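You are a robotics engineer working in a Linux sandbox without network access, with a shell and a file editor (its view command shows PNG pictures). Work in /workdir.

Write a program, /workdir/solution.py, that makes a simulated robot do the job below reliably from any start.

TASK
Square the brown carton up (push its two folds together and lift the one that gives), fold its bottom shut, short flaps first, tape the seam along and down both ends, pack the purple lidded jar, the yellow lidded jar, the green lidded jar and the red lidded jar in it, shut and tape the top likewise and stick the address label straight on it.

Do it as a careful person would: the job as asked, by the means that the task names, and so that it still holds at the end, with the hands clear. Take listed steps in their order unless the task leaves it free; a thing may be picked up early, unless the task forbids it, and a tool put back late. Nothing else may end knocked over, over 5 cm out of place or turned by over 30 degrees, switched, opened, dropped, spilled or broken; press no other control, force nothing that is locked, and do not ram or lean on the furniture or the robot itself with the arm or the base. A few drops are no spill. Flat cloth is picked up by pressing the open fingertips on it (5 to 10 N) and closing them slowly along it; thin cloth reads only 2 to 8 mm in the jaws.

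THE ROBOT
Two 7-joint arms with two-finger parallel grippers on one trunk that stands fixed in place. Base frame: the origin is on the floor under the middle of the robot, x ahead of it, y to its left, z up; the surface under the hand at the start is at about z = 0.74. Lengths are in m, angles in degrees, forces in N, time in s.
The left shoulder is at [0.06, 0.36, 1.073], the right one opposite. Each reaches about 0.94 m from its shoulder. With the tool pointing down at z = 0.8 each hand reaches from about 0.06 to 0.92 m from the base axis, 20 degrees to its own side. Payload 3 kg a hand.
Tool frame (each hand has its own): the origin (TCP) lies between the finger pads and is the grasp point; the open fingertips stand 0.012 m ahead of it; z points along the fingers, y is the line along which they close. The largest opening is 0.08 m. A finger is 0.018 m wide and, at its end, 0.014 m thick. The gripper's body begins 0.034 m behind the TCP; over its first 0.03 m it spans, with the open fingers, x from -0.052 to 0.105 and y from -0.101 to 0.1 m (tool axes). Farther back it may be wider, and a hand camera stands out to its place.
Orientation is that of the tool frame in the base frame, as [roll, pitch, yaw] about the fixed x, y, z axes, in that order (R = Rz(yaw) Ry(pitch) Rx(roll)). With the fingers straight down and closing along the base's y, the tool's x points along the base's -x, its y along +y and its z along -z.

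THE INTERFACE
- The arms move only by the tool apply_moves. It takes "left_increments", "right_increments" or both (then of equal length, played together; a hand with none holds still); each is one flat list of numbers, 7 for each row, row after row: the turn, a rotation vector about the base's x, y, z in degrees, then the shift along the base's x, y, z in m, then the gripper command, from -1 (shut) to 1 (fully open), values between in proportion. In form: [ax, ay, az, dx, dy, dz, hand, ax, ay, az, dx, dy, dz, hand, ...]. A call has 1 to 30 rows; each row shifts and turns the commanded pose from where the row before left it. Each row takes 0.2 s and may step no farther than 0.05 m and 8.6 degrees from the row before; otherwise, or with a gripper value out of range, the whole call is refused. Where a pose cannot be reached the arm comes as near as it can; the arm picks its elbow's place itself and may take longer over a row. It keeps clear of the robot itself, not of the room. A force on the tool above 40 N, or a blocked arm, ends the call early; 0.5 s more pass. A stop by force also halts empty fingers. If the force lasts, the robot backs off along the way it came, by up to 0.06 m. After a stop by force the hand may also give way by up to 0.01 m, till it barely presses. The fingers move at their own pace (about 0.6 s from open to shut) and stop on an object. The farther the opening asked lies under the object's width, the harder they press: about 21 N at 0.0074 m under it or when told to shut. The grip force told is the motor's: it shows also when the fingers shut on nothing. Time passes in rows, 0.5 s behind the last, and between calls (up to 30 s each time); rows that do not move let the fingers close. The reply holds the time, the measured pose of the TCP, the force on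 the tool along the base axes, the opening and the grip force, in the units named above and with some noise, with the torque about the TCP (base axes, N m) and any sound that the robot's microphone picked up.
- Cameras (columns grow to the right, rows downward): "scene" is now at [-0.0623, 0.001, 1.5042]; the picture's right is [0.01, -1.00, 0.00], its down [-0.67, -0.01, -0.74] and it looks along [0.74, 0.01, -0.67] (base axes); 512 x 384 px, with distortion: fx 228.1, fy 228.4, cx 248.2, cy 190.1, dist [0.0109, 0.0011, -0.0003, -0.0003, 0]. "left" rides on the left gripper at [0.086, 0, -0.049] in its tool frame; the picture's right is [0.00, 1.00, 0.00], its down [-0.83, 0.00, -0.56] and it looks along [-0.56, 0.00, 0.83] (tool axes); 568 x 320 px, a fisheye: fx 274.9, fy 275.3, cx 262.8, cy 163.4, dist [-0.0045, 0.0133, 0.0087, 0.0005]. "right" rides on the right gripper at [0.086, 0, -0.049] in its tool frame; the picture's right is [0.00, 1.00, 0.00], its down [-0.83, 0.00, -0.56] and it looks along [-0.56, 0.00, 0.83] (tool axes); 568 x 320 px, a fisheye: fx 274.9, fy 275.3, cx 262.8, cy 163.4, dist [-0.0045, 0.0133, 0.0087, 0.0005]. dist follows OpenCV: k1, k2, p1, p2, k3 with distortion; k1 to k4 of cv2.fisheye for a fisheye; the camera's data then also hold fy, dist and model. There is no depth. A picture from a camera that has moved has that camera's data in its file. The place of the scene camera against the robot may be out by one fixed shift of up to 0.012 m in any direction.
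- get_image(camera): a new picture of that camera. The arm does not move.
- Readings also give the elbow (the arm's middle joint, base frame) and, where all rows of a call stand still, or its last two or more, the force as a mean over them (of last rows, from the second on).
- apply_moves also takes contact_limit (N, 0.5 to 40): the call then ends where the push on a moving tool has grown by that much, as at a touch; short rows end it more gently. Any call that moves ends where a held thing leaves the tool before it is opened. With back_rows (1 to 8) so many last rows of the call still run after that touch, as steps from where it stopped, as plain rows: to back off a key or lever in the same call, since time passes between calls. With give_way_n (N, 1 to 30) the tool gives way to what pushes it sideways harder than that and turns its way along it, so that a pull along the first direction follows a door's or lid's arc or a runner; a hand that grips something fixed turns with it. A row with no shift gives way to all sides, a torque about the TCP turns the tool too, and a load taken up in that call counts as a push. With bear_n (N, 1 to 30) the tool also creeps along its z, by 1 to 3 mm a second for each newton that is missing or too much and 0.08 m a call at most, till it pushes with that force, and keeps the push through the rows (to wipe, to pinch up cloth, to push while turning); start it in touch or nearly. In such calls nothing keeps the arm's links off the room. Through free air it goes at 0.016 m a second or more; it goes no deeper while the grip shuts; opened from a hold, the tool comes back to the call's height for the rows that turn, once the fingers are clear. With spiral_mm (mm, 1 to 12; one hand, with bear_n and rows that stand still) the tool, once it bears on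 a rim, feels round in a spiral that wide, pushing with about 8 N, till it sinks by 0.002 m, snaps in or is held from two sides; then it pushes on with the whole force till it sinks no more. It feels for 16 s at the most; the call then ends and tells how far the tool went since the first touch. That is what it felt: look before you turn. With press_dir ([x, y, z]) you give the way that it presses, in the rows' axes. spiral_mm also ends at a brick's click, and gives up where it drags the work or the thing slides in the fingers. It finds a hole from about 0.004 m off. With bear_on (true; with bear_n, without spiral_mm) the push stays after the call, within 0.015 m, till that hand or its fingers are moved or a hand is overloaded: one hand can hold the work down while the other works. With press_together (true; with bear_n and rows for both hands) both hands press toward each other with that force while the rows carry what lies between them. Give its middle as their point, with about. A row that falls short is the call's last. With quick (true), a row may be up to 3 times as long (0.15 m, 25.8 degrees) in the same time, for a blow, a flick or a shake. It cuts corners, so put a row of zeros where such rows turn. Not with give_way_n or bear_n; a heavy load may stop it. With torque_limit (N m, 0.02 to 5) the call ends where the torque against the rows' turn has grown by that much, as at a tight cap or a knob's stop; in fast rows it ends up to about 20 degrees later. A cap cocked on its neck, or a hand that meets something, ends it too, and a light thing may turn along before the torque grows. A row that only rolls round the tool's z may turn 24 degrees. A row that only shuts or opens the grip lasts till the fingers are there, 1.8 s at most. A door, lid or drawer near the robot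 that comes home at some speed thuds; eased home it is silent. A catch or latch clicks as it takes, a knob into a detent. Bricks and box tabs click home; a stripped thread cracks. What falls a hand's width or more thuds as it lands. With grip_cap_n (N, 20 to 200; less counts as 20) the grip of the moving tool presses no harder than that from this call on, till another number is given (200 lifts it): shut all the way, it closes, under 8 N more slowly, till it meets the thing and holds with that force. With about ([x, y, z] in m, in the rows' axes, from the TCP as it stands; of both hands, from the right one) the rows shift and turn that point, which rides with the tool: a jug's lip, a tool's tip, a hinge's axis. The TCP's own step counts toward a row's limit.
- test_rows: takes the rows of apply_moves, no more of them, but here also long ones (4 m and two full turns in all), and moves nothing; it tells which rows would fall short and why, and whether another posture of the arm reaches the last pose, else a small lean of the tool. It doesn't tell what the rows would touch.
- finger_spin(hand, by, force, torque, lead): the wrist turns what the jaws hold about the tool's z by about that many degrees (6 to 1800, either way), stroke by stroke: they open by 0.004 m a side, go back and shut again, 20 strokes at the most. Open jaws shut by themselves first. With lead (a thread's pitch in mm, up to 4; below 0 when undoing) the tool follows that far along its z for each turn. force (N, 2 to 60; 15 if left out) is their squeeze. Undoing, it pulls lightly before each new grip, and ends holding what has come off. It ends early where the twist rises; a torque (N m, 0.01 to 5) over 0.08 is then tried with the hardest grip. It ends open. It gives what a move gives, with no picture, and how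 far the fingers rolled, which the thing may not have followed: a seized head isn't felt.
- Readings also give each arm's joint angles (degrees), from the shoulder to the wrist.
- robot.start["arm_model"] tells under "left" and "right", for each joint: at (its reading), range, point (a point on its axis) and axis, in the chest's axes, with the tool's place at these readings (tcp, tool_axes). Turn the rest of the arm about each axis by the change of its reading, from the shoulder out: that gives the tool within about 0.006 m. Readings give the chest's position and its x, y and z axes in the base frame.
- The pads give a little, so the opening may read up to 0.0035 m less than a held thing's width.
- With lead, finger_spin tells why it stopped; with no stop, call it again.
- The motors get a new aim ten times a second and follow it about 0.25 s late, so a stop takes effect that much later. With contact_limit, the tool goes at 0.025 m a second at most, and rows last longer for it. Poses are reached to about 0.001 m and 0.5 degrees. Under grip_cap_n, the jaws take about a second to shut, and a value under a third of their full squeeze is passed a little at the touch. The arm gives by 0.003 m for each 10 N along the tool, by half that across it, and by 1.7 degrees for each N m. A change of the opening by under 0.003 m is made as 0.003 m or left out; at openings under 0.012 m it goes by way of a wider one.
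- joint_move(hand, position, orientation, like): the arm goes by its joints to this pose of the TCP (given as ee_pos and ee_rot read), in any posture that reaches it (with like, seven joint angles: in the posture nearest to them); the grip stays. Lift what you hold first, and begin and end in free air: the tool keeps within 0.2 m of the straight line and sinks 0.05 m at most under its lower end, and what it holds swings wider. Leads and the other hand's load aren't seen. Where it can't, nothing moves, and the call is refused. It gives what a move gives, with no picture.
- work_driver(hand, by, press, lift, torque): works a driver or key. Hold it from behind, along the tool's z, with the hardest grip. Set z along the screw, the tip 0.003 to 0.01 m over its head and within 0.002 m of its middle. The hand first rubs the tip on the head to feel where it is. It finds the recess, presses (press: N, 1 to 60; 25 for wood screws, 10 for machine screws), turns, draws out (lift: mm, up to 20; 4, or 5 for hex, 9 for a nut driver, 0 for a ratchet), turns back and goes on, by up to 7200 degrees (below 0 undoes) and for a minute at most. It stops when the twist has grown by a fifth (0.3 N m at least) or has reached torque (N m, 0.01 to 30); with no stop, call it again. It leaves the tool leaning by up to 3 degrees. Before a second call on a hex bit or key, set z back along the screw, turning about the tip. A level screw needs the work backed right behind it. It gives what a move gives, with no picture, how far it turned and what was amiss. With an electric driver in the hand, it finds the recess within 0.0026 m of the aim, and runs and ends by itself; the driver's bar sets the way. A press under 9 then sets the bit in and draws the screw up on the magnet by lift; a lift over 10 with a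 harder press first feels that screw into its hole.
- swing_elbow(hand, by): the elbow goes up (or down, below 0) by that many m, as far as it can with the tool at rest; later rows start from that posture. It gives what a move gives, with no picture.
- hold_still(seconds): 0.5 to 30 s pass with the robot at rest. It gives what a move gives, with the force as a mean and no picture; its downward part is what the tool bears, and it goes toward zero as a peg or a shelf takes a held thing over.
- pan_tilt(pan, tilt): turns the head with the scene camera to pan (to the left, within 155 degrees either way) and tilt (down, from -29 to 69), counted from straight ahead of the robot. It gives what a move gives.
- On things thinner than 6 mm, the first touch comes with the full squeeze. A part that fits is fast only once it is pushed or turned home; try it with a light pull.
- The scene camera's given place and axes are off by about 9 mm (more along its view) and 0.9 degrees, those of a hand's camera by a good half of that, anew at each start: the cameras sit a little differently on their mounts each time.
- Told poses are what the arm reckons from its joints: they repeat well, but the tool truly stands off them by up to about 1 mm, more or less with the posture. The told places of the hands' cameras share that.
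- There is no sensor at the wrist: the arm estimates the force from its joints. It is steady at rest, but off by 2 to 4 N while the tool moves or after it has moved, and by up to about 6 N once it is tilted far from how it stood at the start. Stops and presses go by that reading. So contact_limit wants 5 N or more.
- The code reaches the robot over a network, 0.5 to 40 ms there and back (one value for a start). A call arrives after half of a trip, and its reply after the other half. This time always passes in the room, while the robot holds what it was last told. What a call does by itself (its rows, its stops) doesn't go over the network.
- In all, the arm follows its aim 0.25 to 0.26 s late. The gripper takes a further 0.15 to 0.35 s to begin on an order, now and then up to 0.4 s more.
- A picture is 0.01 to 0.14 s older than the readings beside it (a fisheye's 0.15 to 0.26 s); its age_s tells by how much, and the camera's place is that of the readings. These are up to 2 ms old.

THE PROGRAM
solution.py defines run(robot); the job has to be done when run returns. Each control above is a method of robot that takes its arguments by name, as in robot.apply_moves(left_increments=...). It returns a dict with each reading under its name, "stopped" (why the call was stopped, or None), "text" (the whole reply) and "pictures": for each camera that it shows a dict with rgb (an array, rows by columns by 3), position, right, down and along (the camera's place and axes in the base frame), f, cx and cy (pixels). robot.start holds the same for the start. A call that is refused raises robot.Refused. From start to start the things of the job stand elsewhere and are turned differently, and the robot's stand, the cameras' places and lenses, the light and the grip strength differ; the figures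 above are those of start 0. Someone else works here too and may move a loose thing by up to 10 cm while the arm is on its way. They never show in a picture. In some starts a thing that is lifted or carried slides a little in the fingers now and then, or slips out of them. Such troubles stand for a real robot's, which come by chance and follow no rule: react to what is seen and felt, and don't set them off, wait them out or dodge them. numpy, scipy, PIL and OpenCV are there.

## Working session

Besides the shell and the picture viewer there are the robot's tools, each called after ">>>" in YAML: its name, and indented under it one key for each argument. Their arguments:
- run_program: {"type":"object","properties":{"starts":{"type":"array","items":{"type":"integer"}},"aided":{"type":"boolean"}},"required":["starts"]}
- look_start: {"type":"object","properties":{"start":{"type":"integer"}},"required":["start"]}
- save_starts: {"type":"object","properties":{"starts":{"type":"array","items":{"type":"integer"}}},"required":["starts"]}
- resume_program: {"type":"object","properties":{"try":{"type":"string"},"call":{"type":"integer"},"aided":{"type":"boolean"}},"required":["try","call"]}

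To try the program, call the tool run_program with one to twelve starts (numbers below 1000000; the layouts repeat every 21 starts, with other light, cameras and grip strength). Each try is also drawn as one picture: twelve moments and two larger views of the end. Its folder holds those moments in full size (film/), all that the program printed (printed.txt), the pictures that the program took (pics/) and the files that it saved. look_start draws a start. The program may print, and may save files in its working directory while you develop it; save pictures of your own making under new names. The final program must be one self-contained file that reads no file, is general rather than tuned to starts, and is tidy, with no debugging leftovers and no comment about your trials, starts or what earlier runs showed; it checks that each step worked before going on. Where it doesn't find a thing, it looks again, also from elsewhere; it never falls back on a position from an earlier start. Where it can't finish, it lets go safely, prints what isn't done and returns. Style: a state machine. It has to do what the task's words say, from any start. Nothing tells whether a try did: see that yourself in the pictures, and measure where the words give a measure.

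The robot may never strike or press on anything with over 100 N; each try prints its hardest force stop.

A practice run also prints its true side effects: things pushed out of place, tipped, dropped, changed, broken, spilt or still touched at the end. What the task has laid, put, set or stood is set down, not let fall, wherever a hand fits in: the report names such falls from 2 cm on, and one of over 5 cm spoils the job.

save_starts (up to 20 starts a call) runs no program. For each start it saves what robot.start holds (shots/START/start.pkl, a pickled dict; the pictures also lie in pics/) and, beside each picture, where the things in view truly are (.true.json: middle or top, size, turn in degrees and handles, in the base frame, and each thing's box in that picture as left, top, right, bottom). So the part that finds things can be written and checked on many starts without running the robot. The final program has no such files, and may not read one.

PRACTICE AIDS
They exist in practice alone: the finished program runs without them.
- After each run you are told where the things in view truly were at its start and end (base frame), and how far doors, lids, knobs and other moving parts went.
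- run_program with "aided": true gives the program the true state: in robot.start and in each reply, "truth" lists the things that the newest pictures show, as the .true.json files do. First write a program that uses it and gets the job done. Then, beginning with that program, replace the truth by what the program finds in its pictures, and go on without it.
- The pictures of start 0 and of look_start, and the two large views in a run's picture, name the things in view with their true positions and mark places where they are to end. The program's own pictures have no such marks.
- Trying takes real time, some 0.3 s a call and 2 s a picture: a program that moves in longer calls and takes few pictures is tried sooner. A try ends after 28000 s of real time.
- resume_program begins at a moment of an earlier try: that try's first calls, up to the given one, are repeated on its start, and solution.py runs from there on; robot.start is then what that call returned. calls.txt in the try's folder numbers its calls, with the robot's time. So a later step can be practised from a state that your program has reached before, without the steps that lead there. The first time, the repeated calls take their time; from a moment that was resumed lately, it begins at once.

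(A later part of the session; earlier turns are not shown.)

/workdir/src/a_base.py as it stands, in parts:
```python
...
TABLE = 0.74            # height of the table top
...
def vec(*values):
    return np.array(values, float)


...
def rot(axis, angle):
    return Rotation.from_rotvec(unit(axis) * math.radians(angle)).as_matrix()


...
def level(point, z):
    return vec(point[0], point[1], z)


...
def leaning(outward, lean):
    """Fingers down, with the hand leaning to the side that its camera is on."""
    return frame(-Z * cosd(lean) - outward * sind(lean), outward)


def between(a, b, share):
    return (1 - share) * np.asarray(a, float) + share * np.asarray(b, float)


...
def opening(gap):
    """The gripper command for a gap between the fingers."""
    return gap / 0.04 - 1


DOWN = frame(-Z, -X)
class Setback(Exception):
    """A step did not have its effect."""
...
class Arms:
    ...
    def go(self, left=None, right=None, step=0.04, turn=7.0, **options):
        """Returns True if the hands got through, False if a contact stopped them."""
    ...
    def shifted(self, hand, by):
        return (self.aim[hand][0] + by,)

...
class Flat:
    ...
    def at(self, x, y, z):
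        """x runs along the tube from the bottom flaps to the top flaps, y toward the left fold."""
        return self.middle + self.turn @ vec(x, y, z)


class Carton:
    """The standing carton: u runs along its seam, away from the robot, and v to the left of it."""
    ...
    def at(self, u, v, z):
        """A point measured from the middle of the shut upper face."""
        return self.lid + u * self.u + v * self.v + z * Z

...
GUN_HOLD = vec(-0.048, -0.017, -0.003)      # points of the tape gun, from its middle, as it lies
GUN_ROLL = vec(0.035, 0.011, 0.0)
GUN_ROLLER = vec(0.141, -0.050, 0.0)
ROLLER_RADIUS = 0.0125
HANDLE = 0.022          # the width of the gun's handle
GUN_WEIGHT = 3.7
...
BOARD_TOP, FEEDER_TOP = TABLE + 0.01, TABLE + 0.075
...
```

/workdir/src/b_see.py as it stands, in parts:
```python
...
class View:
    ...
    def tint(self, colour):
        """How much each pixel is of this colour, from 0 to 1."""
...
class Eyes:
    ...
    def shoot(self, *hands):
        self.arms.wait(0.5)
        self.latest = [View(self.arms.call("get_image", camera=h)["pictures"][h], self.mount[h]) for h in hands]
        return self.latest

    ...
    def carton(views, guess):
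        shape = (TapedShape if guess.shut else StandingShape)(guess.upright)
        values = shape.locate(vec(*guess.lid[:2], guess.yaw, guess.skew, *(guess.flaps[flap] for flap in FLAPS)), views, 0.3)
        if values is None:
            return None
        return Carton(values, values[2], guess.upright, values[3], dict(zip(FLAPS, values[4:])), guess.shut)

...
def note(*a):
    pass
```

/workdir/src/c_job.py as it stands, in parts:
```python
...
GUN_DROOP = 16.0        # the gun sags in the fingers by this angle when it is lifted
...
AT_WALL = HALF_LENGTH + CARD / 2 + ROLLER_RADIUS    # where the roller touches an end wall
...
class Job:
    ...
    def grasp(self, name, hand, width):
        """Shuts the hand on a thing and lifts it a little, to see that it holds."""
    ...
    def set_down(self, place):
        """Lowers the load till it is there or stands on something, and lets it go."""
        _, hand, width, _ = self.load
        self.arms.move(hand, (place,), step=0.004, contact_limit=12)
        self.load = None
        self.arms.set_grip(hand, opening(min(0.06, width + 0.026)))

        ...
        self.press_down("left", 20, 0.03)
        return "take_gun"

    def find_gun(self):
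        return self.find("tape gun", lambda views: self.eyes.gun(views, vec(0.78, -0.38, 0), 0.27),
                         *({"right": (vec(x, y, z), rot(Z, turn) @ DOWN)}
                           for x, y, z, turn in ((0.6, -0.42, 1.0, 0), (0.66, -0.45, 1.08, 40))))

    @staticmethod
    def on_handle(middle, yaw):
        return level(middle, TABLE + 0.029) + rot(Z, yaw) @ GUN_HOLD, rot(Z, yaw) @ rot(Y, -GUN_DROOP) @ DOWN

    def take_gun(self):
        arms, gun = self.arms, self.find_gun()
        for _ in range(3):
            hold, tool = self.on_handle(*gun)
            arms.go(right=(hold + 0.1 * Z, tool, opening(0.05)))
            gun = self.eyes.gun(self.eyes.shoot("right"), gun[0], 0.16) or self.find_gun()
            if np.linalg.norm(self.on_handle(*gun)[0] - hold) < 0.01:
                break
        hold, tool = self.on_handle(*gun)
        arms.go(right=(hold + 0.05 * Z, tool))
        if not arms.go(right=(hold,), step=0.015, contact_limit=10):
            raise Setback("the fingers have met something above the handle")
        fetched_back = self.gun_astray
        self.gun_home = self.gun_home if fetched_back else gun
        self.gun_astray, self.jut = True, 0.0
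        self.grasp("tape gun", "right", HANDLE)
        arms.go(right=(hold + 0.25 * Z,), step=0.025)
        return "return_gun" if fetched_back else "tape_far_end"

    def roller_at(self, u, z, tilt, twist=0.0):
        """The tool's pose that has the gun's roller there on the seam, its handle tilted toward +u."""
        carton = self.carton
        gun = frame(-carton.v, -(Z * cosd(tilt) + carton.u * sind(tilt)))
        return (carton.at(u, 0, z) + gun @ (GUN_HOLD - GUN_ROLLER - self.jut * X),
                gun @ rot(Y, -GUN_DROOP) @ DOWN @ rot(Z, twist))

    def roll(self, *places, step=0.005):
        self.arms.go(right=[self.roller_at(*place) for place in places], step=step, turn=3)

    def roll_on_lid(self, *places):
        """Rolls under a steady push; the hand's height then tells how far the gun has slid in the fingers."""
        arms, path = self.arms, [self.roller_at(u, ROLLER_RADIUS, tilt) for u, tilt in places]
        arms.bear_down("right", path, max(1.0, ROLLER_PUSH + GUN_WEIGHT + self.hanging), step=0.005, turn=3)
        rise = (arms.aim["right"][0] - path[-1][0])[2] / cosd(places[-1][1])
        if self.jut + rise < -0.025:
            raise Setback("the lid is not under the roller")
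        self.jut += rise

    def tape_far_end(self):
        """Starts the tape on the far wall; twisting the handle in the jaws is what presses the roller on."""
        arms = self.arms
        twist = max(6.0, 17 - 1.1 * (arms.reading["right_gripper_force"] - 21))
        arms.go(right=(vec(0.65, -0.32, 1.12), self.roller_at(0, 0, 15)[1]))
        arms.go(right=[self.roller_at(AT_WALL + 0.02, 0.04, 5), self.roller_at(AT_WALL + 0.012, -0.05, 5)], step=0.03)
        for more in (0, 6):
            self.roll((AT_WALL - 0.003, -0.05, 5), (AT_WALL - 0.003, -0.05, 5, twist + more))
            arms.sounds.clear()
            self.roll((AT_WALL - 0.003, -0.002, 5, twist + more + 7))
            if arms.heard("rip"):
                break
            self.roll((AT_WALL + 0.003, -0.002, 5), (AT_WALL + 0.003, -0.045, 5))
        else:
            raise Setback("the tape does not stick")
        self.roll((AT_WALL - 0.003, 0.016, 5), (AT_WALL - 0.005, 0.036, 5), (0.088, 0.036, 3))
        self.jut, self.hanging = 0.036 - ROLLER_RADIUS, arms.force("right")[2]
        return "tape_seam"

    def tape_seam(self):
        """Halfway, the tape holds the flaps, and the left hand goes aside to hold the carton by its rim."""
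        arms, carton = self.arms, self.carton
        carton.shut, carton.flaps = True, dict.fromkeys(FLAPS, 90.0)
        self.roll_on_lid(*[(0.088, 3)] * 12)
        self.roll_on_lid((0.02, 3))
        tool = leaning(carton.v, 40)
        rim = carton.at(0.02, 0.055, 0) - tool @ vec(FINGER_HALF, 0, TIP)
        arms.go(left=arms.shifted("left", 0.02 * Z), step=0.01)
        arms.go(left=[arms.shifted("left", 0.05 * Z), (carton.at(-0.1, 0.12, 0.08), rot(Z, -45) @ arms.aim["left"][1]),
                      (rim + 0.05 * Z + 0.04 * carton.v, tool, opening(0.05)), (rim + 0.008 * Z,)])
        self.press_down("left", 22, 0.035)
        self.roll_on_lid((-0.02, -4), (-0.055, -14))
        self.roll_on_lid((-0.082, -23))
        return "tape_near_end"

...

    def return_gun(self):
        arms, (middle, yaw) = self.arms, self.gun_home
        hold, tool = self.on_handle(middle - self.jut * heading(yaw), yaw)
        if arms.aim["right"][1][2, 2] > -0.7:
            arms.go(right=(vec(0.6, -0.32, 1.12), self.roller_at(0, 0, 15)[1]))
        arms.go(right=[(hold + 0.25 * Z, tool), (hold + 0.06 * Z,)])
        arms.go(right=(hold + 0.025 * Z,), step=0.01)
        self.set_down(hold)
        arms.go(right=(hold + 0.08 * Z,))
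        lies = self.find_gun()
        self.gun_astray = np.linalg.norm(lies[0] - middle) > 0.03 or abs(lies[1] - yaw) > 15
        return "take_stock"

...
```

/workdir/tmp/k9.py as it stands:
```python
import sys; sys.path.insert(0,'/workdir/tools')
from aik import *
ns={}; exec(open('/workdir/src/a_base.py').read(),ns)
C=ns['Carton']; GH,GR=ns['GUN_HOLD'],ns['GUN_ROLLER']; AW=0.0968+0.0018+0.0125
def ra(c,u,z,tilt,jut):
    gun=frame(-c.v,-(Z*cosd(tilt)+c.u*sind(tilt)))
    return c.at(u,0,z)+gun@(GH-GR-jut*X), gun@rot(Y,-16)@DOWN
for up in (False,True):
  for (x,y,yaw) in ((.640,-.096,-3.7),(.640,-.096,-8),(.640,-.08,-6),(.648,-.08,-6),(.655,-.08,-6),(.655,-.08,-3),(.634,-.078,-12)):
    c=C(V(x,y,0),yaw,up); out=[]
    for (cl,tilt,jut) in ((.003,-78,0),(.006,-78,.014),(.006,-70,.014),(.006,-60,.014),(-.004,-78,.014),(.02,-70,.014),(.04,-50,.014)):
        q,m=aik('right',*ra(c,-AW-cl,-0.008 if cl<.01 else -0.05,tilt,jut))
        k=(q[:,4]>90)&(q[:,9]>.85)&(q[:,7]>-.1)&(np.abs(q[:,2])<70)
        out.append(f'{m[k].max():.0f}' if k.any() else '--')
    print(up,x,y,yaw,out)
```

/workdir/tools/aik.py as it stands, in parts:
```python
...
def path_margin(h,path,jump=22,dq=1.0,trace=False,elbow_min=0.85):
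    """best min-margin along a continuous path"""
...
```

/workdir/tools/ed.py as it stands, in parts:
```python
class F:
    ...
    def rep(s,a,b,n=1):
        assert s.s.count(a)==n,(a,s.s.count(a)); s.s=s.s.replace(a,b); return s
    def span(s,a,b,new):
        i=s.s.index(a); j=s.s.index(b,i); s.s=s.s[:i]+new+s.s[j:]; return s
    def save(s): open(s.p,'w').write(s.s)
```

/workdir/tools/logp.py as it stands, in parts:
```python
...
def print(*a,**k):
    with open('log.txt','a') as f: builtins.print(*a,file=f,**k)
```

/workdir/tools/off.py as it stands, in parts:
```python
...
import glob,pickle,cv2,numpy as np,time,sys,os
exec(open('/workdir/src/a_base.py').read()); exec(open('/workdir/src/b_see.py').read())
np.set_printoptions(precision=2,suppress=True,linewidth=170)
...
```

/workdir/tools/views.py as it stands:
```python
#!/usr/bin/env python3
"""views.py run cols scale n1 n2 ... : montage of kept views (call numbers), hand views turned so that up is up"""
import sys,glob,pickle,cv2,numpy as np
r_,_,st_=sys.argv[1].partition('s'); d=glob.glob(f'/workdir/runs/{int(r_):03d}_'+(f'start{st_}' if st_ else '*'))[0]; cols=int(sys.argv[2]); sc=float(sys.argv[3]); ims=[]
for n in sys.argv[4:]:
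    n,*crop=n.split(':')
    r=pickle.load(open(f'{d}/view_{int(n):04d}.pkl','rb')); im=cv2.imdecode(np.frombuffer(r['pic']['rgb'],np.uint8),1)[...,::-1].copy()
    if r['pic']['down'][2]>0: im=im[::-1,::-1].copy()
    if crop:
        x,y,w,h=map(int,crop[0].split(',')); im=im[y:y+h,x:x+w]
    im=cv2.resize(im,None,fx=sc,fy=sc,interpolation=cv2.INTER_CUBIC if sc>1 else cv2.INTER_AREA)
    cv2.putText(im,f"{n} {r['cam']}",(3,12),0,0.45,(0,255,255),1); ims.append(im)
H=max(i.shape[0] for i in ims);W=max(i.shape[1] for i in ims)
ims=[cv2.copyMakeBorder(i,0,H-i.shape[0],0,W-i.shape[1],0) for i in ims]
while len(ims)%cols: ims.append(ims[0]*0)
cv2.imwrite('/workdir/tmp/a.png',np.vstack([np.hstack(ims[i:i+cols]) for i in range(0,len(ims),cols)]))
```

```bash
cd /workdir && sed -n 585,606p runs/067_start17/log.txt | cut -c1-220; tail -22 runs/067_start17/log.txt | cut -c1-200; awk '/== take_gun/{c++} c==1' runs/063_start15/log.txt | head -70 | cut -c1-200
```

```text
== return_gun (after call 594) jut -3.1 hang -6.3
595 t1064 return_gun:1277 |R [600,-304,1117] F[-0.9,0.3,-6.2] g22.0
596 t1070 return_gun:1278 |R [707,-408,825] F[-0.4,-0.1,1.3] g22.0
597 t1071 return_gun:1279 |R [707,-407,795] F[0.0,2.9,9.9] g22.0
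598 t1073 set_down:859 |R [709,-407,792] F[-5.3,-0.6,5.4] g22.5 STOP stopped in row 6 (right hand): the force on the tool changed by as much as was asked; the commanded pose now lies on the row's line, as far along as th
599 t1075 set_down:861 |R [710,-407,792] F[1.3,3.6,0.4] g48.0
600 t1076 return_gun:1281 |R [706,-421,841] F[-0.4,2.8,-0.6] g48.0
601 t1078 find:882 |R [600,-419,995] F[1.2,-0.1,1.1] g80.0
   GUN None score [[0.14]] 
604 t1082 find:882 |R [660,-450,1075] F[0.6,0.8,0.8] g80.0
   GUN None score [[0.24]] 
SETBACK return_gun the tape gun is not to be seen
   TRUTH carton[659,-147,861]y0t90 purple[757,291,782]y-97t0 yellow[759,201,782]y-79t0 green[843,293,782]y-84t0 red[844,203,782]y-101t0 label[843,-290,815]y-88t0 gun[750,-394,788]y1t55
== recover (after call 609)
610 t1085 recover:804 |L [658,92,1049] F[0.6,0.2,1.1] g50.0 |R [660,-450,1075] F[-0.1,0.2,1.0] g80.0
611 t1087 withdraw:819 |L [658,92,1049] F[0.6,0.2,1.0] g62.0 |R [660,-450,1075] F[-0.1,0.1,1.1] g80.0
612 t1090 withdraw:827 |L [520,300,1050] F[-1.4,-0.4,2.5] g62.0
613 t1092 withdraw:827 |R [520,-301,1050] F[1.4,-0.4,0.2] g80.0
== take_stock (after call 613)
614 t1096 find:882 |L [631,15,1053] F[-1.5,1.2,0.9] g80.0 |R [629,-165,1053] F[0.2,0.6,-0.6] g80.0
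   CARTON [662,-75] yaw 0.1 skew -2.4 [90,90,90,90] score [[0.44]] ERR [-0.2,-0.2,-0.2]
== take_gun (after call 617)
682 t1179 find:882 |L [630,15,1053] F[-0.3,0.0,3.1] g80.0 |R [631,-165,1053] F[0.5,0.3,-0.1] g80.0
   CARTON [661,-75] yaw 0.3 skew -2.3 [90,90,90,90] score [[0.45]] ERR [-0.6,-0.4,-0.0]
== take_gun (after call 685)
686 t1184 find:882 |R [601,-420,1001] F[1.9,1.6,0.6] g80.0
   GUN None score [[0.17]] 
689 t1188 find:882 |R [661,-450,1080] F[0.6,1.1,-0.8] g80.0
   GUN None score [[0.24]] 
SETBACK take_gun the tape gun is not to be seen
   TRUTH carton[659,-147,861]y0t90 purple[757,291,782]y-97t0 yellow[759,201,782]y-79t0 green[843,293,782]y-84t0 red[844,203,782]y-101t0 label[843,-290,815]y-88t0
== recover (after call 694)
695 t1191 recover:804 |L [630,15,1053] F[0.2,-0.2,0.7] g80.0 |R [660,-450,1080] F[0.7,2.3,-0.2] g80.0
696 t1192 withdraw:819 |L [630,15,1053] F[0.3,-0.2,0.8] g80.0 |R [660,-450,1080] F[0.7,2.3,-0.1] g80.0
697 t1194 withdraw:827 |L [520,300,1050] F[-1.6,-1.5,-0.3] g80.0
698 t1197 withdraw:827 |R [520,-300,1050] F[2.2,0.1,1.4] g80.0
== take_stock (after call 698)
699 t1200 find:882 |L [630,15,1053] F[-1.1,0.1,0.0] g80.0 |R [632,-165,1053] F[0.4,0.5,-0.7] g80.0
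   CARTON [661,-75] yaw 0.2 skew -2.2 [90,90,90,90] score [[0.44]] ERR [-0.6,-0.2,-0.0]
== take_gun (after call 702)
== give_up (after call 702)
703 t1203 withdraw:819 |L [631,15,1053] F[-1.5,-0.9,2.2] g80.0 |R [632,-165,1053] F[1.5,0.9,-0.6] g80.0
704 t1205 withdraw:827 |L [520,301,1050] F[-1.7,-0.1,-0.7] g80.0
705 t1208 withdraw:827 |R [520,-300,1051] F[0.2,0.6,0.8] g80.0
== take_gun (after call 136)
137 t259 find:882 |R [601,-419,999] F[-3.1,0.6,-1.1] g79.7
   GUN [753,-443] yaw -0.8 score [[0.78]] 
140 t263 take_gun:1181 |R [706,-458,864] F[-2.8,-0.3,1.3] g49.7
   GUN [752,-442] yaw -0.7 score [[0.7]] ERR [-0.9,0.5,-0.7]
143 t265 take_gun:1186 |R [706,-458,815] F[-3.2,-0.6,0.3] g49.7
144 t268 take_gun:1187 |R [705,-458,765] F[-2.8,-0.1,1.0] g49.7
145 t269 grasp:850 |R [705,-457,765] F[-5.2,-0.9,3.9] g22.0
146 t270 grasp:854 |R [704,-458,794] F[-1.3,1.0,-5.7] g22.0
147 t273 take_gun:1193 |R [705,-457,1014] F[-2.9,0.4,-5.3] g22.0
== tape_far_end (after call 147)
148 t277 tape_far_end:1219 |R [652,-319,1118] F[0.1,-3.2,-4.4] g22.0
149 t281 tape_far_end:1220 |R [832,-78,1048] F[-0.6,-2.7,-3.6] g22.0
150 t282 roll:1204 |R [819,-79,1048] F[7.0,-2.9,-2.9] g22.9 T[0.11,-0.88,0.16] >> heard: rip
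151 t285 roll:1204 |R [819,-78,1096] F[7.2,-1.9,-5.3] g25.2 T[0.38,-1.26,0.04] >> heard: rip
152 t288 roll:1204 |R [791,-75,1134] F[-0.5,-1.7,-4.0] g22.0 >> heard: rip
== tape_seam (after call 152)
153 t291 roll_on_lid:1209 |R [792,-75,1114] F[0.5,-3.1,3.6] g22.0
154 t295 roll_on_lid:1209 |R [723,-70,1114] F[0.8,-1.4,4.0] g22.0 T[0.58,0.18,0.05] >> heard: rip, rip
155 t296 tape_seam:1242 |L [600,-62,930] F[0.6,0.1,2.0] g79.9
156 t300 tape_seam:1243 |L [685,-13,937] F[1.7,1.1,4.8] g49.9 NEAR [hands l.box-body 10]
157 t301 press_down:1155 |L [685,-13,929] F[1.8,0.3,5.4] g49.9
158 t302 press_down:1155 |L [685,-13,928] F[-1.8,1.3,19.1] g49.9
159 t303 press_down:1155 |L [685,-14,928] F[-3.5,1.8,26.3] g49.9
160 t309 roll_on_lid:1209 |R [591,-58,1119] F[0.0,1.1,3.2] g22.0 >> heard: rip, rip, rip, rip
161 t312 roll_on_lid:1209 |R [535,-54,1113] F[1.8,-2.4,5.8] g22.0 >> heard: rip
== tape_near_end (after call 161) jut 0.8 hang -4.0
162 t318 roll:1204 |R [370,-40,991] F[1.0,-0.9,-4.8] g22.0 q[13,-12,21,166,141,68,-56] >> heard: rip
163 t320 roll:1204 |R [356,-39,956] F[-0.5,-2.8,-3.7] g22.0 q[12,-4,22,168,144,76,-74]
164 t321 roll:1204 |R [356,-39,956] F[-0.5,-2.1,-3.7] g22.0 q[12,-4,22,168,144,76,-74]
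165 t321 roll:1204 |R [360,-39,956] F[-0.4,-0.6,-3.5] g22.0 q[12,-4,21,167,143,76,-74]
166 t322 roll:1204 |R [363,-40,956] F[-3.6,0.8,-2.8] g22.0 q[12,-4,21,167,142,75,-73]
167 t323 roll:1204 |R [364,-40,956] F[-5.3,0.2,-3.9] g22.0 q[12,-3,21,166,142,75,-73] >> heard: rip
168 t324 roll:1204 |R [366,-40,956] F[-8.1,0.0,-2.5] g22.0 q[11,-3,21,166,142,75,-73]
169 t325 roll:1204 |R [366,-40,945] F[-9.1,-1.9,-3.6] g22.0 q[11,0,21,166,142,76,-75] >> heard: rip
170 t326 roll:1204 |R [366,-40,934] F[-9.7,-0.9,-4.4] g22.0 q[11,3,20,165,141,78,-77]
171 t327 roll:1204 |R [366,-40,922] F[-7.9,0.0,-2.3] g22.0 q[10,6,20,164,141,79,-79] >> heard: rip
172 t328 roll:1204 |R [366,-40,912] F[-7.2,-0.8,-4.3] g22.0 q[10,9,19,164,140,80,-81]
173 t334 roll:1204 |R [460,-49,1168] F[-1.6,-3.2,-4.4] g22.0 >> heard: snap
174 t335 tape_near_end:1269 |L [685,-13,935] F[1.5,1.1,5.3] g49.9
175 t336 tape_near_end:1270 |L [674,92,1054] F[1.9,1.2,3.3] g49.9
== return_gun (after call 175) jut 0.8 hang -4.0
176 t339 return_gun:1277 |R [604,-323,1117] F[-0.1,-2.6,-4.6] g22.0
177 t344 return_gun:1278 |R [706,-461,824] F[-2.2,-0.3,-2.7] g22.0
178 t345 return_gun:1279 |R [705,-461,788] F[-2.6,-0.2,-4.3] g22.0
179 t347 set_down:859 |R [706,-461,765] F[-1.6,1.3,-0.4] g22.0
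180 t350 set_down:861 |R [706,-461,765] F[-2.2,1.1,0.3] g48.1
181 t350 return_gun:1281 |R [705,-461,842] F[-3.9,2.8,-1.1] g48.1
182 t352 find:882 |R [602,-422,997] F[-1.5,1.5,-1.5] g79.9
   GUN [756,-444] yaw -1.5 score [[0.78]] ERR [-0.1,0.1,-0.5]
== take_stock (after call 184)
185 t358 find:882 |L [638,25,1054] F[-0.4,2.2,3.4] g79.9 |R [624,-157,1051] F[-2.6,0.9,0.8] g79.9
   CARTON [661,-67] yaw -3.9 skew -2.7 [90,90,90,90] score [[0.47]] ERR [-0.4,1.1,-0.1]
== check_tape (after call 188)
   TAPED 1.0 score [0.56] 
189 t363 check_tape:1290 |L [524,-29,1013] F[0.9,0.9,3.3] g79.9 |R [791,-110,1011] F[-1.3,0.9,-0.5] g79.9
   TAPED 1.0 score [0.88] 
   TAPED 1.0 score [0.65] 
== take_stock (after call 192)
193 t367 find:882 |L [639,24,1053] F[0.6,-0.1,3.0] g79.9 |R [627,-159,1050] F[-1.9,0.4,0.4] g79.9
   CARTON [661,-67] yaw -3.8 skew -2.6 [90,90,90,90] score [[0.49]] ERR [-0.4,1.2,0.1]
== turn_over (after call 196)
197 t372 turn_over:1324 |L [646,133,1053] F[-0.4,1.0,1.7] g79.9
198 t376 turn_over:1325 |L [672,101,970] F[2.4,0.3,4.8] g79.9 T[0.79,0.1,0.03]
199 t379 turn_over:1324 |R [620,-269,1050] F[-4.1,1.7,-2.6] g79.9
200 t383 turn_over:1325 |R [650,-235,970] F[-0.4,-0.6,0.3] g79.9
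201 t385 through:1319 |L [667,32,846] F[4.5,1.7,5.7] g79.9 T[0.82,-0.08,-0.12] |R [654,-166,846] F[-0.9,-3.3,-0.9] g79.9 NEAR [table r.stalk 9]
202 t386 through:1319 |L [667,19,846] F[4.4,9.5,5.0] g79.9 T[0.64,-0.08,-0.28] |R [656,-154,847] F[0.0,-7.9,0.4] g79.9 NEAR [table l.stalk 9]
203 t388 through:1319 |L [668,19,865] F[4.2,10.7,2.8] g79.9 T[0.68,-0.04,-0.21] |R [656,-154,865] F[-0.2,-12.5,-0.3] g79.9 NEAR [table l.stalk 9]
204 t389 through:1319 |L [650,11,929] F[3.8,10.8,3.2] g79.9 T[0.63,-0.22,-0.38] |R [638,-162,929] F[1.2,-10.8,-0.6] g79.9
```

```bash
cd /workdir && grep -B14 -A8 -m1 "SETBACK" runs/063_start14/log.txt | cut -c1-240; grep -B12 -A3 -m1 "SETBACK" runs/058_start1/log.txt | cut -c1-240; for r in 036 066; do grep -h -B4 "left the tool" runs/${r}_*/log.txt | cut -c1-200; done; grep -h -B3 "left the tool" runs/0{48,57,58,59,60}_*/log.txt | cut -c1-170
```

```text
   GUN [759,-443] yaw -6.4 score [[0.73]] ERR [1.5,-1.7,-0.4]
144 t265 take_gun:1186 |R [708,-453,814] F[0.6,-0.4,1.0] g50.0
145 t267 take_gun:1187 |R [709,-454,765] F[-0.4,0.0,3.0] g50.0
146 t269 grasp:850 |R [709,-454,764] F[0.0,-0.2,0.6] g22.0
147 t270 grasp:854 |R [709,-454,794] F[0.0,-0.5,-3.3] g22.0
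148 t274 take_gun:1193 |R [709,-454,1013] F[-0.3,-0.4,-3.2] g22.0
== tape_far_end (after call 148)
149 t278 tape_far_end:1219 |R [649,-319,1118] F[0.0,0.7,-3.9] g22.0
150 t281 tape_far_end:1220 |R [823,-89,1047] F[-1.3,-0.1,-2.5] g22.0
151 t283 roll:1204 |R [809,-88,1050] F[1.9,-0.5,2.5] g22.1 T[-0.17,-0.56,-0.1] >> heard: thud
152 t286 roll:1204 |R [808,-88,1095] F[0.1,-0.8,-3.9] g22.5
153 t290 roll:1204 |R [814,-88,1058] F[-0.7,1.2,9.3] g22.0
154 t291 roll:1204 |R [809,-88,1053] F[1.8,0.8,7.3] g22.0
155 t293 roll:1204 |R [808,-87,1062] F[-1.8,0.9,0.2] g0.0 STOP stopped in row 4 (right hand): the held thing left the tool; the commanded pose is now the measured one
SETBACK tape_far_end stopped in row 4 (right hand): the held thing left the tool; the commanded pose is now the measured one
   TRUTH carton[644,-150,861]y-5t90 purple[762,290,782]y-98t0 yellow[762,200,782]y-80t0 green[848,290,782]y-85t0 red[848,200,782]y-102t0 label[850,-278,815]y-96t0
== recover (after call 158)
159 t295 recover:804 |L [594,-73,932] F[-1.8,1.0,9.6] g79.9 |R [808,-87,1062] F[-2.0,0.9,0.3] g0.0
160 t296 withdraw:819 |L [594,-73,932] F[-1.7,1.2,9.6] g79.9 |R [808,-87,1062] F[-2.0,0.9,0.3] g12.1
161 t299 withdraw:825 |L [580,-71,1066] F[0.7,-0.3,-0.2] g79.9
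162 t301 withdraw:827 |L [520,301,1050] F[1.0,-1.5,0.9] g79.9
163 t304 withdraw:827 |R [520,-300,1050] F[-0.3,-0.8,1.2] g12.1
== take_stock (after call 163)
   SEEN red tape gun [0.746, -0.44, 0.769] 14.0 0
139 t235 take_gun:558 |R [702,-467,864] F[-0.7,1.4,-0.9] g50.0
   SEEN red tape gun [0.746, -0.44, 0.769] 14.0 0
142 t238 take_gun:560 |R [702,-467,764] F[1.8,-0.9,-1.2] g50.0
143 t240 take_gun:561 |R [702,-467,764] F[0.7,-2.5,-1.6] g22.0
146 t244 take_gun:563 |R [702,-466,1013] F[2.0,0.4,-4.5] g22.0
== tape_far_end (after call 148)
149 t250 tape_far_end:580 |R [650,-318,1118] F[-0.7,1.5,-5.9] g22.0
150 t253 tape_far_end:581 |R [820,-97,1047] F[-0.2,1.3,-7.3] g22.0
151 t255 roll:574 |R [806,-98,1048] F[5.0,-0.7,-7.0] g24.0 T[0.21,-0.91,-0.02]
152 t257 roll:574 |R [807,-98,1096] F[5.3,-0.3,-7.3] g26.6 T[0.17,-0.98,-0.24] >> heard: rip, rip
153 t260 roll:574 |R [803,-97,1130] F[0.7,2.6,-2.3] g0.0 >> heard: snap, thud STOP stopped in row 10 (right hand): the held thing left the tool; the commanded pose is now the measured one
SETBACK tape_far_end stopped in row 10 (right hand): the held thing left the tool; the commanded pose is now the measured one
157 t265 recover:306 |R [600,-420,999] F[1.7,0.9,-0.3] g79.5
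== take_gun (after call 157)
   stale ['red tape gun']
== tape (after call 124)
125 t208 tape:848 |R [706,-450,1035] F[1.2,-1.5,0.4] g0.0 >> heard: thud STOP stopped in row 5 (right hand): the held thing left the tool; the commanded pose is now the measured one
SETBACK tape stopped in row 5 (right hand): the held thing left the tool; the commanded pose is now the measured one
150 t253 tape_far_end:581 |R [820,-97,1047] F[-0.2,1.3,-7.3] g22.0
151 t255 roll:574 |R [806,-98,1048] F[5.0,-0.7,-7.0] g24.0 T[0.21,-0.91,-0.02]
152 t257 roll:574 |R [807,-98,1096] F[5.3,-0.3,-7.3] g26.6 T[0.17,-0.98,-0.24] >> heard: rip, rip
153 t260 roll:574 |R [803,-97,1130] F[0.7,2.6,-2.3] g0.0 >> heard: snap, thud STOP stopped in row 10 (right hand): the held thing left the tool; the commanded pose is now
SETBACK tape_far_end stopped in row 10 (right hand): the held thing left the tool; the commanded pose is now the measured one
--
   SEEN purple lidded jar [0.748, 0.287, 0.782] -85.0 0
255 t432 take_jar:702 |L [747,287,815] F[0.8,-1.1,-0.9] g67.9
256 t433 take_jar:703 |L [747,287,815] F[0.7,-1.2,-1.0] g49.7
257 t434 take_jar:704 |L [747,287,844] F[0.7,-0.7,0.6] g39.5 STOP stopped in row 3 (left hand): the held thing left the tool; the commanded pose is now the measured one
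SETBACK take_jar stopped in row 3 (left hand): the held thing left the tool; the commanded pose is now the measured one
--
    ~~~~~~~^^^^^^^^^^^^^^^^^^^^^^^^^^^^^^^^^^^^
  File "solution.py", line 141, in go
    raise Setback(reply["stopped"] or f"the {short[0]} hand fell short of its aim")
<run_path>.Setback: stopped in row 3 (left hand): the held thing left the tool; the commanded pose is now the measured one
--
266 t504 take_jar:1290 |L [757,197,840] F[0.1,1.0,0.0] g67.8
267 t506 take_jar:1291 |L [757,196,815] F[0.7,0.6,-0.1] g67.8
268 t508 take_jar:1293 |L [757,196,815] F[0.3,-0.3,-0.4] g49.8
269 t509 take_jar:1297 |L [757,196,845] F[0.6,1.4,-0.8] g33.6 STOP stopped in row 3 (left hand): the held thing left the tool; the commanded pose is now the measured one
SETBACK take_jar stopped in row 3 (left hand): the held thing left the tool; the commanded pose is now the measured one
--
313 t593 take_jar:1290 |L [851,221,843] F[-0.3,-1.5,0.6] g67.6
314 t595 take_jar:1291 |L [850,220,817] F[0.1,-0.9,2.3] g67.6
315 t597 take_jar:1293 |L [850,221,818] F[-0.6,-0.8,2.0] g50.2
316 t598 take_jar:1297 |L [851,221,847] F[1.8,-2.4,1.4] g28.1 STOP stopped in row 3 (left hand): the held thing left the tool; the commanded pose is now the measured one
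SETBACK take_jar stopped in row 3 (left hand): the held thing left the tool; the commanded pose is now the measured one
--
280 t522 take_jar:1290 |L [763,223,840] F[1.0,-2.2,0.8] g68.0
281 t523 take_jar:1291 |L [763,223,816] F[1.2,-1.2,0.7] g68.0
282 t525 take_jar:1293 |L [763,223,816] F[0.5,-4.0,2.6] g50.2
283 t526 take_jar:1297 |L [763,223,845] F[0.7,-1.5,0.0] g39.9 STOP stopped in row 3 (left hand): the held thing left the tool; the commanded pose is now the measured one
SETBACK take_jar stopped in row 3 (left hand): the held thing left the tool; the commanded pose is now the measured one
```

```bash
cd /workdir && grep -E "== tape_far_end|== tape_seam" runs/067_start8/log.txt | head -8; ls runs/063_start14/view_015* runs/067_start8/view_02[0-4]*; python3 tools/views.py 67s8 4 0.75 $(grep -E "== tape_far_end" runs/067_start8/log.txt | head -4 | sed 's/.*call \([0-9]*\).*/\1/' | awk '{print $1+1}') $(grep -E "== tape_seam" runs/067_start8/log.txt | head -4 | sed 's/.*call \([0-9]*\).*/\1/')
```

```text
== tape_far_end (after call 147)
== tape_seam (after call 154)
== tape_far_end (after call 215)
== tape_far_end (after call 267)
== tape_seam (after call 274)
== tape_far_end (after call 338)
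== tape_seam (after call 345)
== tape_far_end (after call 408)
runs/063_start14/view_0156.pkl
runs/063_start14/view_0157.pkl
runs/063_start14/view_0158.pkl
runs/067_start8/view_0207.pkl
runs/067_start8/view_0210.pkl
runs/067_start8/view_0216.pkl
runs/067_start8/view_0225.pkl
runs/067_start8/view_0226.pkl
runs/067_start8/view_0227.pkl
runs/067_start8/view_0238.pkl
runs/067_start8/view_0241.pkl
runs/067_start8/view_0242.pkl
runs/067_start8/view_0245.pkl
runs/067_start8/view_0246.pkl
runs/067_start8/view_0249.pkl
```

View /workdir/tmp/a.png

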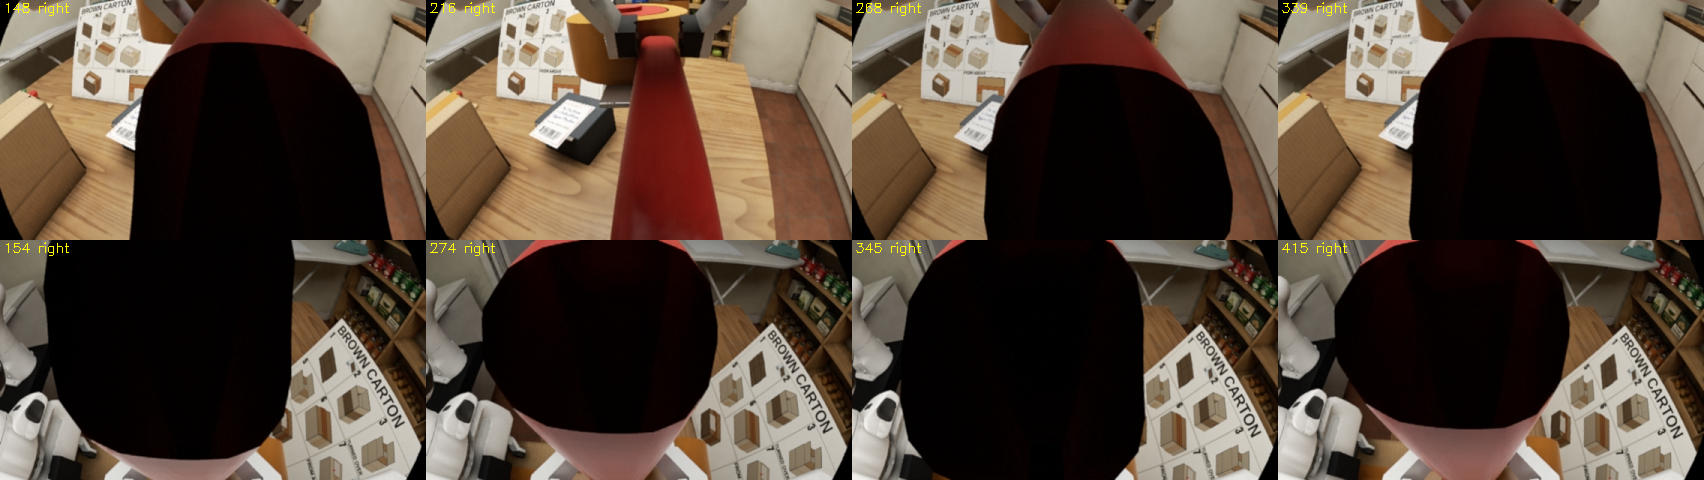

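```bash
cd /workdir && cat tools/aik.py | head -80; cat tmp/k10.py | head -40; cat tools/ed.py
```

```text
"""analytic IK (q7 as parameter) and path feasibility"""
import sys; sys.path.insert(0,'/workdir/tools')
import numpy as np
from lib0 import V,rot,frame,unit,cosd,sind,X,Y,Z,DOWN
LO=np.array([-164,-99,-164,6,-164,-33,-209.]);HI=np.array([164,99,164,174,164,179,119.])
def Rz(a):
    c,s=np.cos(a),np.sin(a); o=np.zeros_like(a); return np.stack([np.stack([c,-s,o],-1),np.stack([s,c,o],-1),np.stack([o,o,o+1],-1)],-2)
def Ry(a):
    c,s=np.cos(a),np.sin(a); o=np.zeros_like(a); return np.stack([np.stack([c,o,s],-1),np.stack([o,o+1,o],-1),np.stack([-s,o,c],-1)],-2)
T=lambda R:np.swapaxes(R,-1,-2)
mv=lambda R,v:np.einsum('...ij,...j->...i',R,v)
def aik(h,p,R,dq=1.0):
    sg=1 if h=='right' else -1
    S=V(0.06,-0.36*sg,1.073)
    q7=np.radians(np.arange(-209,119.01,dq))
    R6=R@Rz(-sg*q7)
    W=p-R[:,2]*0.2071+0.088*R6[:,:,0]
    d=S-W; L=np.linalg.norm(d,axis=1)
    a,b=np.hypot(.316,.0825),np.hypot(.384,.0825); al,be=np.arctan2(.0825,.316),np.arctan2(.0825,.384)
    c=(L*L-a*a-b*b)/(2*a*b); ok=np.abs(c)<=1
    out=[]
    for s4 in (1,):
        q4=s4*np.arccos(np.clip(c,-1,1))+al+be
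        # shoulder as seen from the wrist in link 4's frame
        e=V(.0825,0,-.384)+mv(Ry(-q4),V(-.0825,0,-.316))
        d6=mv(T(R6),d)
        r=np.hypot(d6[:,0],d6[:,2]); k=e[:,2]/r; ok2=ok&(np.abs(k)<=1)
        for s6 in (1,-1):
            q6=np.arctan2(-d6[:,0],d6[:,2])+s6*np.arccos(np.clip(k,-1,1))
            q6=(q6+np.radians(107))%(2*np.pi)-np.radians(107)
            d5=mv(Ry(q6),d6)
            z5=np.arctan2(e[:,1],e[:,0])-np.arctan2(d5[:,1],d5[:,0]); z5=(z5+np.pi)%(2*np.pi)-np.pi
            R3=R6@Ry(-q6)@Rz(-z5)@Ry(-q4)
            for s2 in (1,-1):
                q2=s2*np.arccos(np.clip(R3[:,2,2],-1,1))
                z1=np.arctan2(s2*R3[:,1,2],s2*R3[:,0,2]); z3=np.arctan2(s2*R3[:,2,1],-s2*R3[:,2,0])
                q=np.degrees(np.stack([sg*z1,q2,sg*z3,q4,sg*z5,q6,q7],1))
                el=S+mv(R3,V(.0825,0,.316))
                out.append(np.hstack([q,el])[ok2])
    q=np.vstack(out); m=np.minimum(q[:,:7]-LO,HI-q[:,:7]); m[:,3]=np.minimum(m[:,3],q[:,3]-28)
    m=m.min(1); k=m>0
    return q[k],m[k]
def path_margin(h,path,jump=22,dq=1.0,trace=False,elbow_min=0.85):
    """best min-margin along a continuous path"""
    prev=None; hist=[]
    for p,R in path:
        q,m=aik(h,p,R,dq); k=(q[:,9]>elbow_min)&(q[:,7]>-0.1); q,m=q[k],m[k]
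        if not len(q): return (-1,len(hist)) if trace else -1
        if prev is not None:
            D=np.abs(q[:,None,:7]-prev[0][None,:,:7]).max(2)
            s=np.where(D<jump,prev[1][None]-D*1e-3,-1); j=s.argmax(1); m=np.minimum(m,s.max(1))
            if m.max()<=0: return (-1,len(hist)) if trace else -1
        else: j=None
        prev=(q,m); hist.append((q,j))
    if not trace: return m.max()
    i=m.argmax(); best=m[i]; qs=[]
    for q,j in hist[::-1]:
        qs.append(q[i]); i=j[i] if j is not None else None
    return best,np.array(qs[::-1])
if __name__=='__main__':
    from kin import fk
    np.set_printoptions(precision=2,suppress=True,linewidth=200)
    for h in ('left','right'):
        q0=[20,40,30,100,60,50,30]; p,R,_,_=fk(h,q0); q,m=aik(h,p,R); print(q[np.abs(q[:,:7]-q0).max(1).argmin()],len(q))
exec(open('/workdir/tmp/k9.py').read().split('for up in')[0])
for up,pl in ((False,((.648,-.083,-3.7),(.655,-.075,-6),(.650,-.08,-9))),(True,((.640,-.078,-4),(.636,-.078,-8),(.634,-.082,-12)))):
  for (x,y,yaw) in pl:
    c=C(V(x,y,0),yaw,up); out=[]
    for tilt in (-78,-82,-86,-90):
      for jut in (0,.014):
        path=[ra(c,*p,jut) for p in ((-.06,.0125,-15),(-.085,.0125,-25),(-.096,.01,-32),(-.106,.014,-42),(-.113,.012,-52),(-AW-.008,.008,-62),(-AW-.008,0,(tilt-62)/2),(-AW-.008,-.008,tilt),(-AW+.006,-.008,tilt),(-AW+.006,-.03,tilt),(-AW+.006,-.052,tilt),(-AW-.02,-.052,-70))]
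        m,q=path_margin('right',path,jump=25,trace=True)
        out.append(f'{tilt}/{jut*1000:.0f}:{m:.0f}'+(str(np.round(q[8]).astype(int).tolist()).replace(' ','') if m>0 and jut==0 and tilt in(-78,-86) else ''))
    print(up,x,y,yaw,*out)
class F:
    def __init__(s,name): s.p='/workdir/src/'+name; s.s=open(s.p).read()
    def rep(s,a,b,n=1):
        assert s.s.count(a)==n,(a,s.s.count(a)); s.s=s.s.replace(a,b); return s
    def span(s,a,b,new):
        i=s.s.index(a); j=s.s.index(b,i); s.s=s.s[:i]+new+s.s[j:]; return s
    def save(s): open(s.p,'w').write(s.s)
```

```bash
cd /workdir && cp -r src tmp/src_067 && cd tools && cat > /tmp/e1.py <<'E'
from ed import F
F('a_base.py').rep('''GUN_ROLLER = vec(0.141, -0.050, 0.0)
''','''GUN_ROLLER = vec(0.141, -0.050, 0.0)
GUN_NOSE = vec(0.1535, -0.050, -0.029)
''').save()
f=F('c_job.py')
f.span('''    @staticmethod
    def on_handle(''','''    def roller_at(''','''    @staticmethod
    def tipped(place, yaw, pitch, clearance):
        """The tool's pose over `place` that has the gun nose down by `pitch` and so far above the table."""
        gun = rot(Z, yaw) @ rot(Y, pitch)
        return level(place, TABLE + clearance + (gun @ (GUN_HOLD - GUN_NOSE))[2]), gun @ rot(Y, -GUN_DROOP) @ DOWN

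    def on_handle(self, middle, yaw):
        return self.tipped(middle + rot(Z, yaw) @ GUN_HOLD, yaw, 0, 0)

    def nose_down(self, place, clearance):
        return self.tipped(place, self.carton.yaw - 90, 90, clearance)

    def tipping(self, place, yaw):
        """The path from lying to hanging, on which the gun stays close above the table."""
        return [self.tipped(place, between(yaw, self.carton.yaw - 90, share), 90 * share, 0.03)
                for share in np.linspace(0, 1, 9)]

    def check_seat(self):
        if not self.eyes.handle_seated(self.eyes.shoot("right")[0]):
            raise Setback("the tape gun has slid in the fingers")

    def take_gun(self):
        arms, gun = self.arms, self.find_gun()
        for _ in range(3):
            hold, tool = self.on_handle(*gun)
            arms.go(right=(hold + 0.1 * Z, tool, opening(0.05)))
            gun = self.eyes.gun(self.eyes.shoot("right"), gun[0], 0.16) or self.find_gun()
            if np.linalg.norm(self.on_handle(*gun)[0] - hold) < 0.01:
                break
        hold, tool = self.on_handle(*gun)
        arms.go(right=(hold + 0.05 * Z, tool))
        if not arms.go(right=(hold,), step=0.015, contact_limit=10):
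            raise Setback("the fingers have met something above the handle")
        fetched_back = self.gun_astray
        self.gun_home = self.gun_home or gun
        self.gun_astray, self.jut = True, 0.0
        self.grasp("tape gun", "right", HANDLE)
        arms.go(right=self.tipping(hold, gun[1]))
        return "return_gun" if fetched_back else "carry_gun"

    def carry_gun(self):
        """Takes the hanging gun, just above the label feeder, round the carton's far corner."""
        arms, over_feeder = self.arms, FEEDER_TOP + 0.015 - TABLE
        arms.go(right=self.nose_down(arms.aim["right"][0], over_feeder))
        self.check_seat()
        arms.go(right=[self.nose_down(self.carton.at(AT_WALL + 0.055, v, 0), over_feeder) for v in (-0.15, -0.04)], step=0.03)
        return "tape_far_end"

''')
f.rep('''        arms.go(right=(vec(0.65, -0.32, 1.12), self.roller_at(0, 0, 15)[1]))
        arms.go(right=[self.roller_at(AT_WALL + 0.02, 0.04, 5), self.roller_at(AT_WALL + 0.012, -0.05, 5)], step=0.03)
        for more''','''        arms.go(right=self.roller_at(AT_WALL + 0.012, -0.05, 5), step=0.02)
        for more''')
f.rep('''        for more in (0, 6):
            self.roll(''','''        for more in (0, 6):
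            self.check_seat()
            self.roll(''')
f.rep('''        self.roll((AT_WALL - 0.003, 0.016, 5), (AT_WALL - 0.005, 0.036, 5), (0.088, 0.036, 3))
''','''        self.roll((AT_WALL - 0.003, 0.016, 5), (AT_WALL - 0.005, 0.036, 5))
        self.check_seat()
        self.roll((0.088, 0.036, 3))
''')
f.rep('''        arms.go(left=arms.shifted("left", 0.02 * Z), step=0.01)
        arms.go(left=(carton.at(0, 0.16, 0.14), leaning(carton.v, 10)))
        return "return_gun"
''','''        arms.go(right=[self.nose_down(carton.at(-0.1, -0.16, 0), 0.17), self.nose_down(carton.at(0.02, -0.22, 0), 0.09)])
        arms.go(left=arms.shifted("left", 0.02 * Z), step=0.01)
        arms.go(left=(carton.at(0, 0.16, 0.14), leaning(carton.v, 10)))
        return "return_gun"
''')
f.span('''    def return_gun(self):''','''        lies = self.find_gun()''','''    def return_gun(self):
        """If the gun has slid out, the table pushes it back into the fingers as it comes down."""
        arms, (middle, yaw) = self.arms, self.gun_home
        hold, _ = self.on_handle(middle, yaw)
        path = self.tipping(hold, yaw)[::-1]
        arms.go(right=(level(hold, max(path[0][0][2], arms.aim["right"][0][2])), path[0][1]))
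        arms.go(right=self.nose_down(hold, 0.012), step=0.012)
        arms.go(right=path)
        self.set_down(hold)
        arms.go(right=(hold + 0.08 * Z,))
''')
f.save()
F('b_see.py').rep('''    @staticmethod
    def label(views''','''    @staticmethod
    def handle_seated(view):
        """A gun that sits right in the fingers has its handle close before the lens."""
        covered = (view.rgb.max(axis=2) < 50) | (view.tint("red") > 0.5)
        note("seat", 0, [covered.mean(), np.mean(view.rgb.max(axis=2) < 50)])
        return covered.mean() > 0.35

    @staticmethod
    def label(views''').save()
E
python3 /tmp/e1.py; PYTHONPATH=. python3 /tmp/e1.py; cd ..; python3 tools/build.py; cat > tmp/k11.py <<'E'
import sys; sys.path.insert(0,'/workdir/tools'); sys.path.insert(0,'/workdir')
from aik import path_margin
import numpy as np
src=''.join(open('/workdir/src/'+f).read() for f in ('a_base.py','b_see.py','c_job.py')); exec(src)
J=object.__new__(Job); J.jut=0
def dense(path):
    out=[path[0]]
    for (p,R),(q,S) in zip(path,path[1:]):
        w=Rotation.from_matrix(S@R.T).as_rotvec(); n=max(1,int(np.linalg.norm(q-p)/0.04),int(np.linalg.norm(w)/0.14))+1
        out+=[(p+(q-p)*k/n,Rotation.from_rotvec(w*k/n).as_matrix()@R) for k in range(1,n+1)]
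    return out
if __name__=='__main__':
  for up,c in ((False,(.655,-.078,-3)),(False,(.665,-.075,0)),(True,(.638,-.08,-9))):
    J.carton=carton=Carton(vec(c[0],c[1],0),c[2],up)
    for home,yaw in (((.715,-.50),10),((.69,-.44),-8)):
        hold=vec(*home,0)
        p=J.tipping(hold,yaw)+[J.nose_down(hold,.09)]+[J.nose_down(carton.at(AT_WALL+.055,v,0),.09) for v in (-.15,-.04)]+[J.roller_at(AT_WALL+.012,-.05,5),J.roller_at(AT_WALL-.003,0,5,24),J.roller_at(AT_WALL-.005,.036,5)]
        m,q=path_margin('right',dense(p),jump=25,trace=True); print(up,c,home,'out',round(m,1),q if m<0 else np.round(q[[len(q)//3,-1],:7]).tolist())
        p=[J.roller_at(-AT_WALL-.04,.07,-25),J.nose_down(carton.at(-.1,-.16,0),.17),J.nose_down(carton.at(.02,-.22,0),.09),J.nose_down(hold,.09),J.nose_down(hold,.012)]+J.tipping(hold,yaw)[::-1]
        m,q=path_margin('right',dense(p),jump=25,trace=True); print('   back',round(m,1),[np.round(x[0],3).tolist() for x in p[:3]])
E
python3 tmp/k11.py
```

```text
False (0.655, -0.078, -3) (0.715, -0.5) out 18.0 [[-35.0, 60.0, 33.0, 51.0, -1.0, 105.0, 45.0], [13.0, 43.0, -10.0, 65.0, 83.0, 80.0, 80.0]]
   back 21.4 [[0.454, -0.064, 1.169], [0.547, -0.233, 1.112], [0.663, -0.299, 1.031]]
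False (0.655, -0.078, -3) (0.69, -0.44) out 18.0 [[-45.0, 47.0, 37.0, 79.0, 17.0, 89.0, 56.0], [13.0, 43.0, -10.0, 65.0, 83.0, 80.0, 80.0]]
   back 26.9 [[0.454, -0.064, 1.169], [0.547, -0.233, 1.112], [0.663, -0.299, 1.031]]
False (0.665, -0.075, 0) (0.715, -0.5) out 15.0 [[-33.0, 60.0, 31.0, 48.0, -0.0, 107.0, 43.0], [28.0, 55.0, -42.0, 55.0, 107.0, 95.0, 84.0]]
   back 17.2 [[0.464, -0.072, 1.169], [0.565, -0.235, 1.112], [0.685, -0.295, 1.031]]
False (0.665, -0.075, 0) (0.69, -0.44) out 15.0 [[-41.0, 46.0, 31.0, 77.0, 20.0, 92.0, 53.0], [28.0, 55.0, -42.0, 55.0, 107.0, 95.0, 84.0]]
   back 28.8 [[0.464, -0.072, 1.169], [0.565, -0.235, 1.112], [0.685, -0.295, 1.031]]
True (0.638, -0.08, -9) (0.715, -0.5) out 27.3 [[-38.0, 58.0, 34.0, 55.0, 0.0, 101.0, 48.0], [2.0, 38.0, 7.0, 82.0, 79.0, 67.0, 70.0]]
   back 22.6 [[0.44, -0.046, 1.1], [0.514, -0.222, 1.112], [0.623, -0.3, 1.031]]
True (0.638, -0.08, -9) (0.69, -0.44) out 28.0 [[-46.0, 44.0, 36.0, 83.0, 20.0, 85.0, 57.0], [2.0, 38.0, 7.0, 82.0, 79.0, 67.0, 70.0]]
   back 22.6 [[0.44, -0.046, 1.1], [0.514, -0.222, 1.112], [0.623, -0.3, 1.031]]Traceback (most recent call last):
  File "/tmp/e1.py", line 1, in <module>
    from ed import F
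ModuleNotFoundError: No module named 'ed'
```

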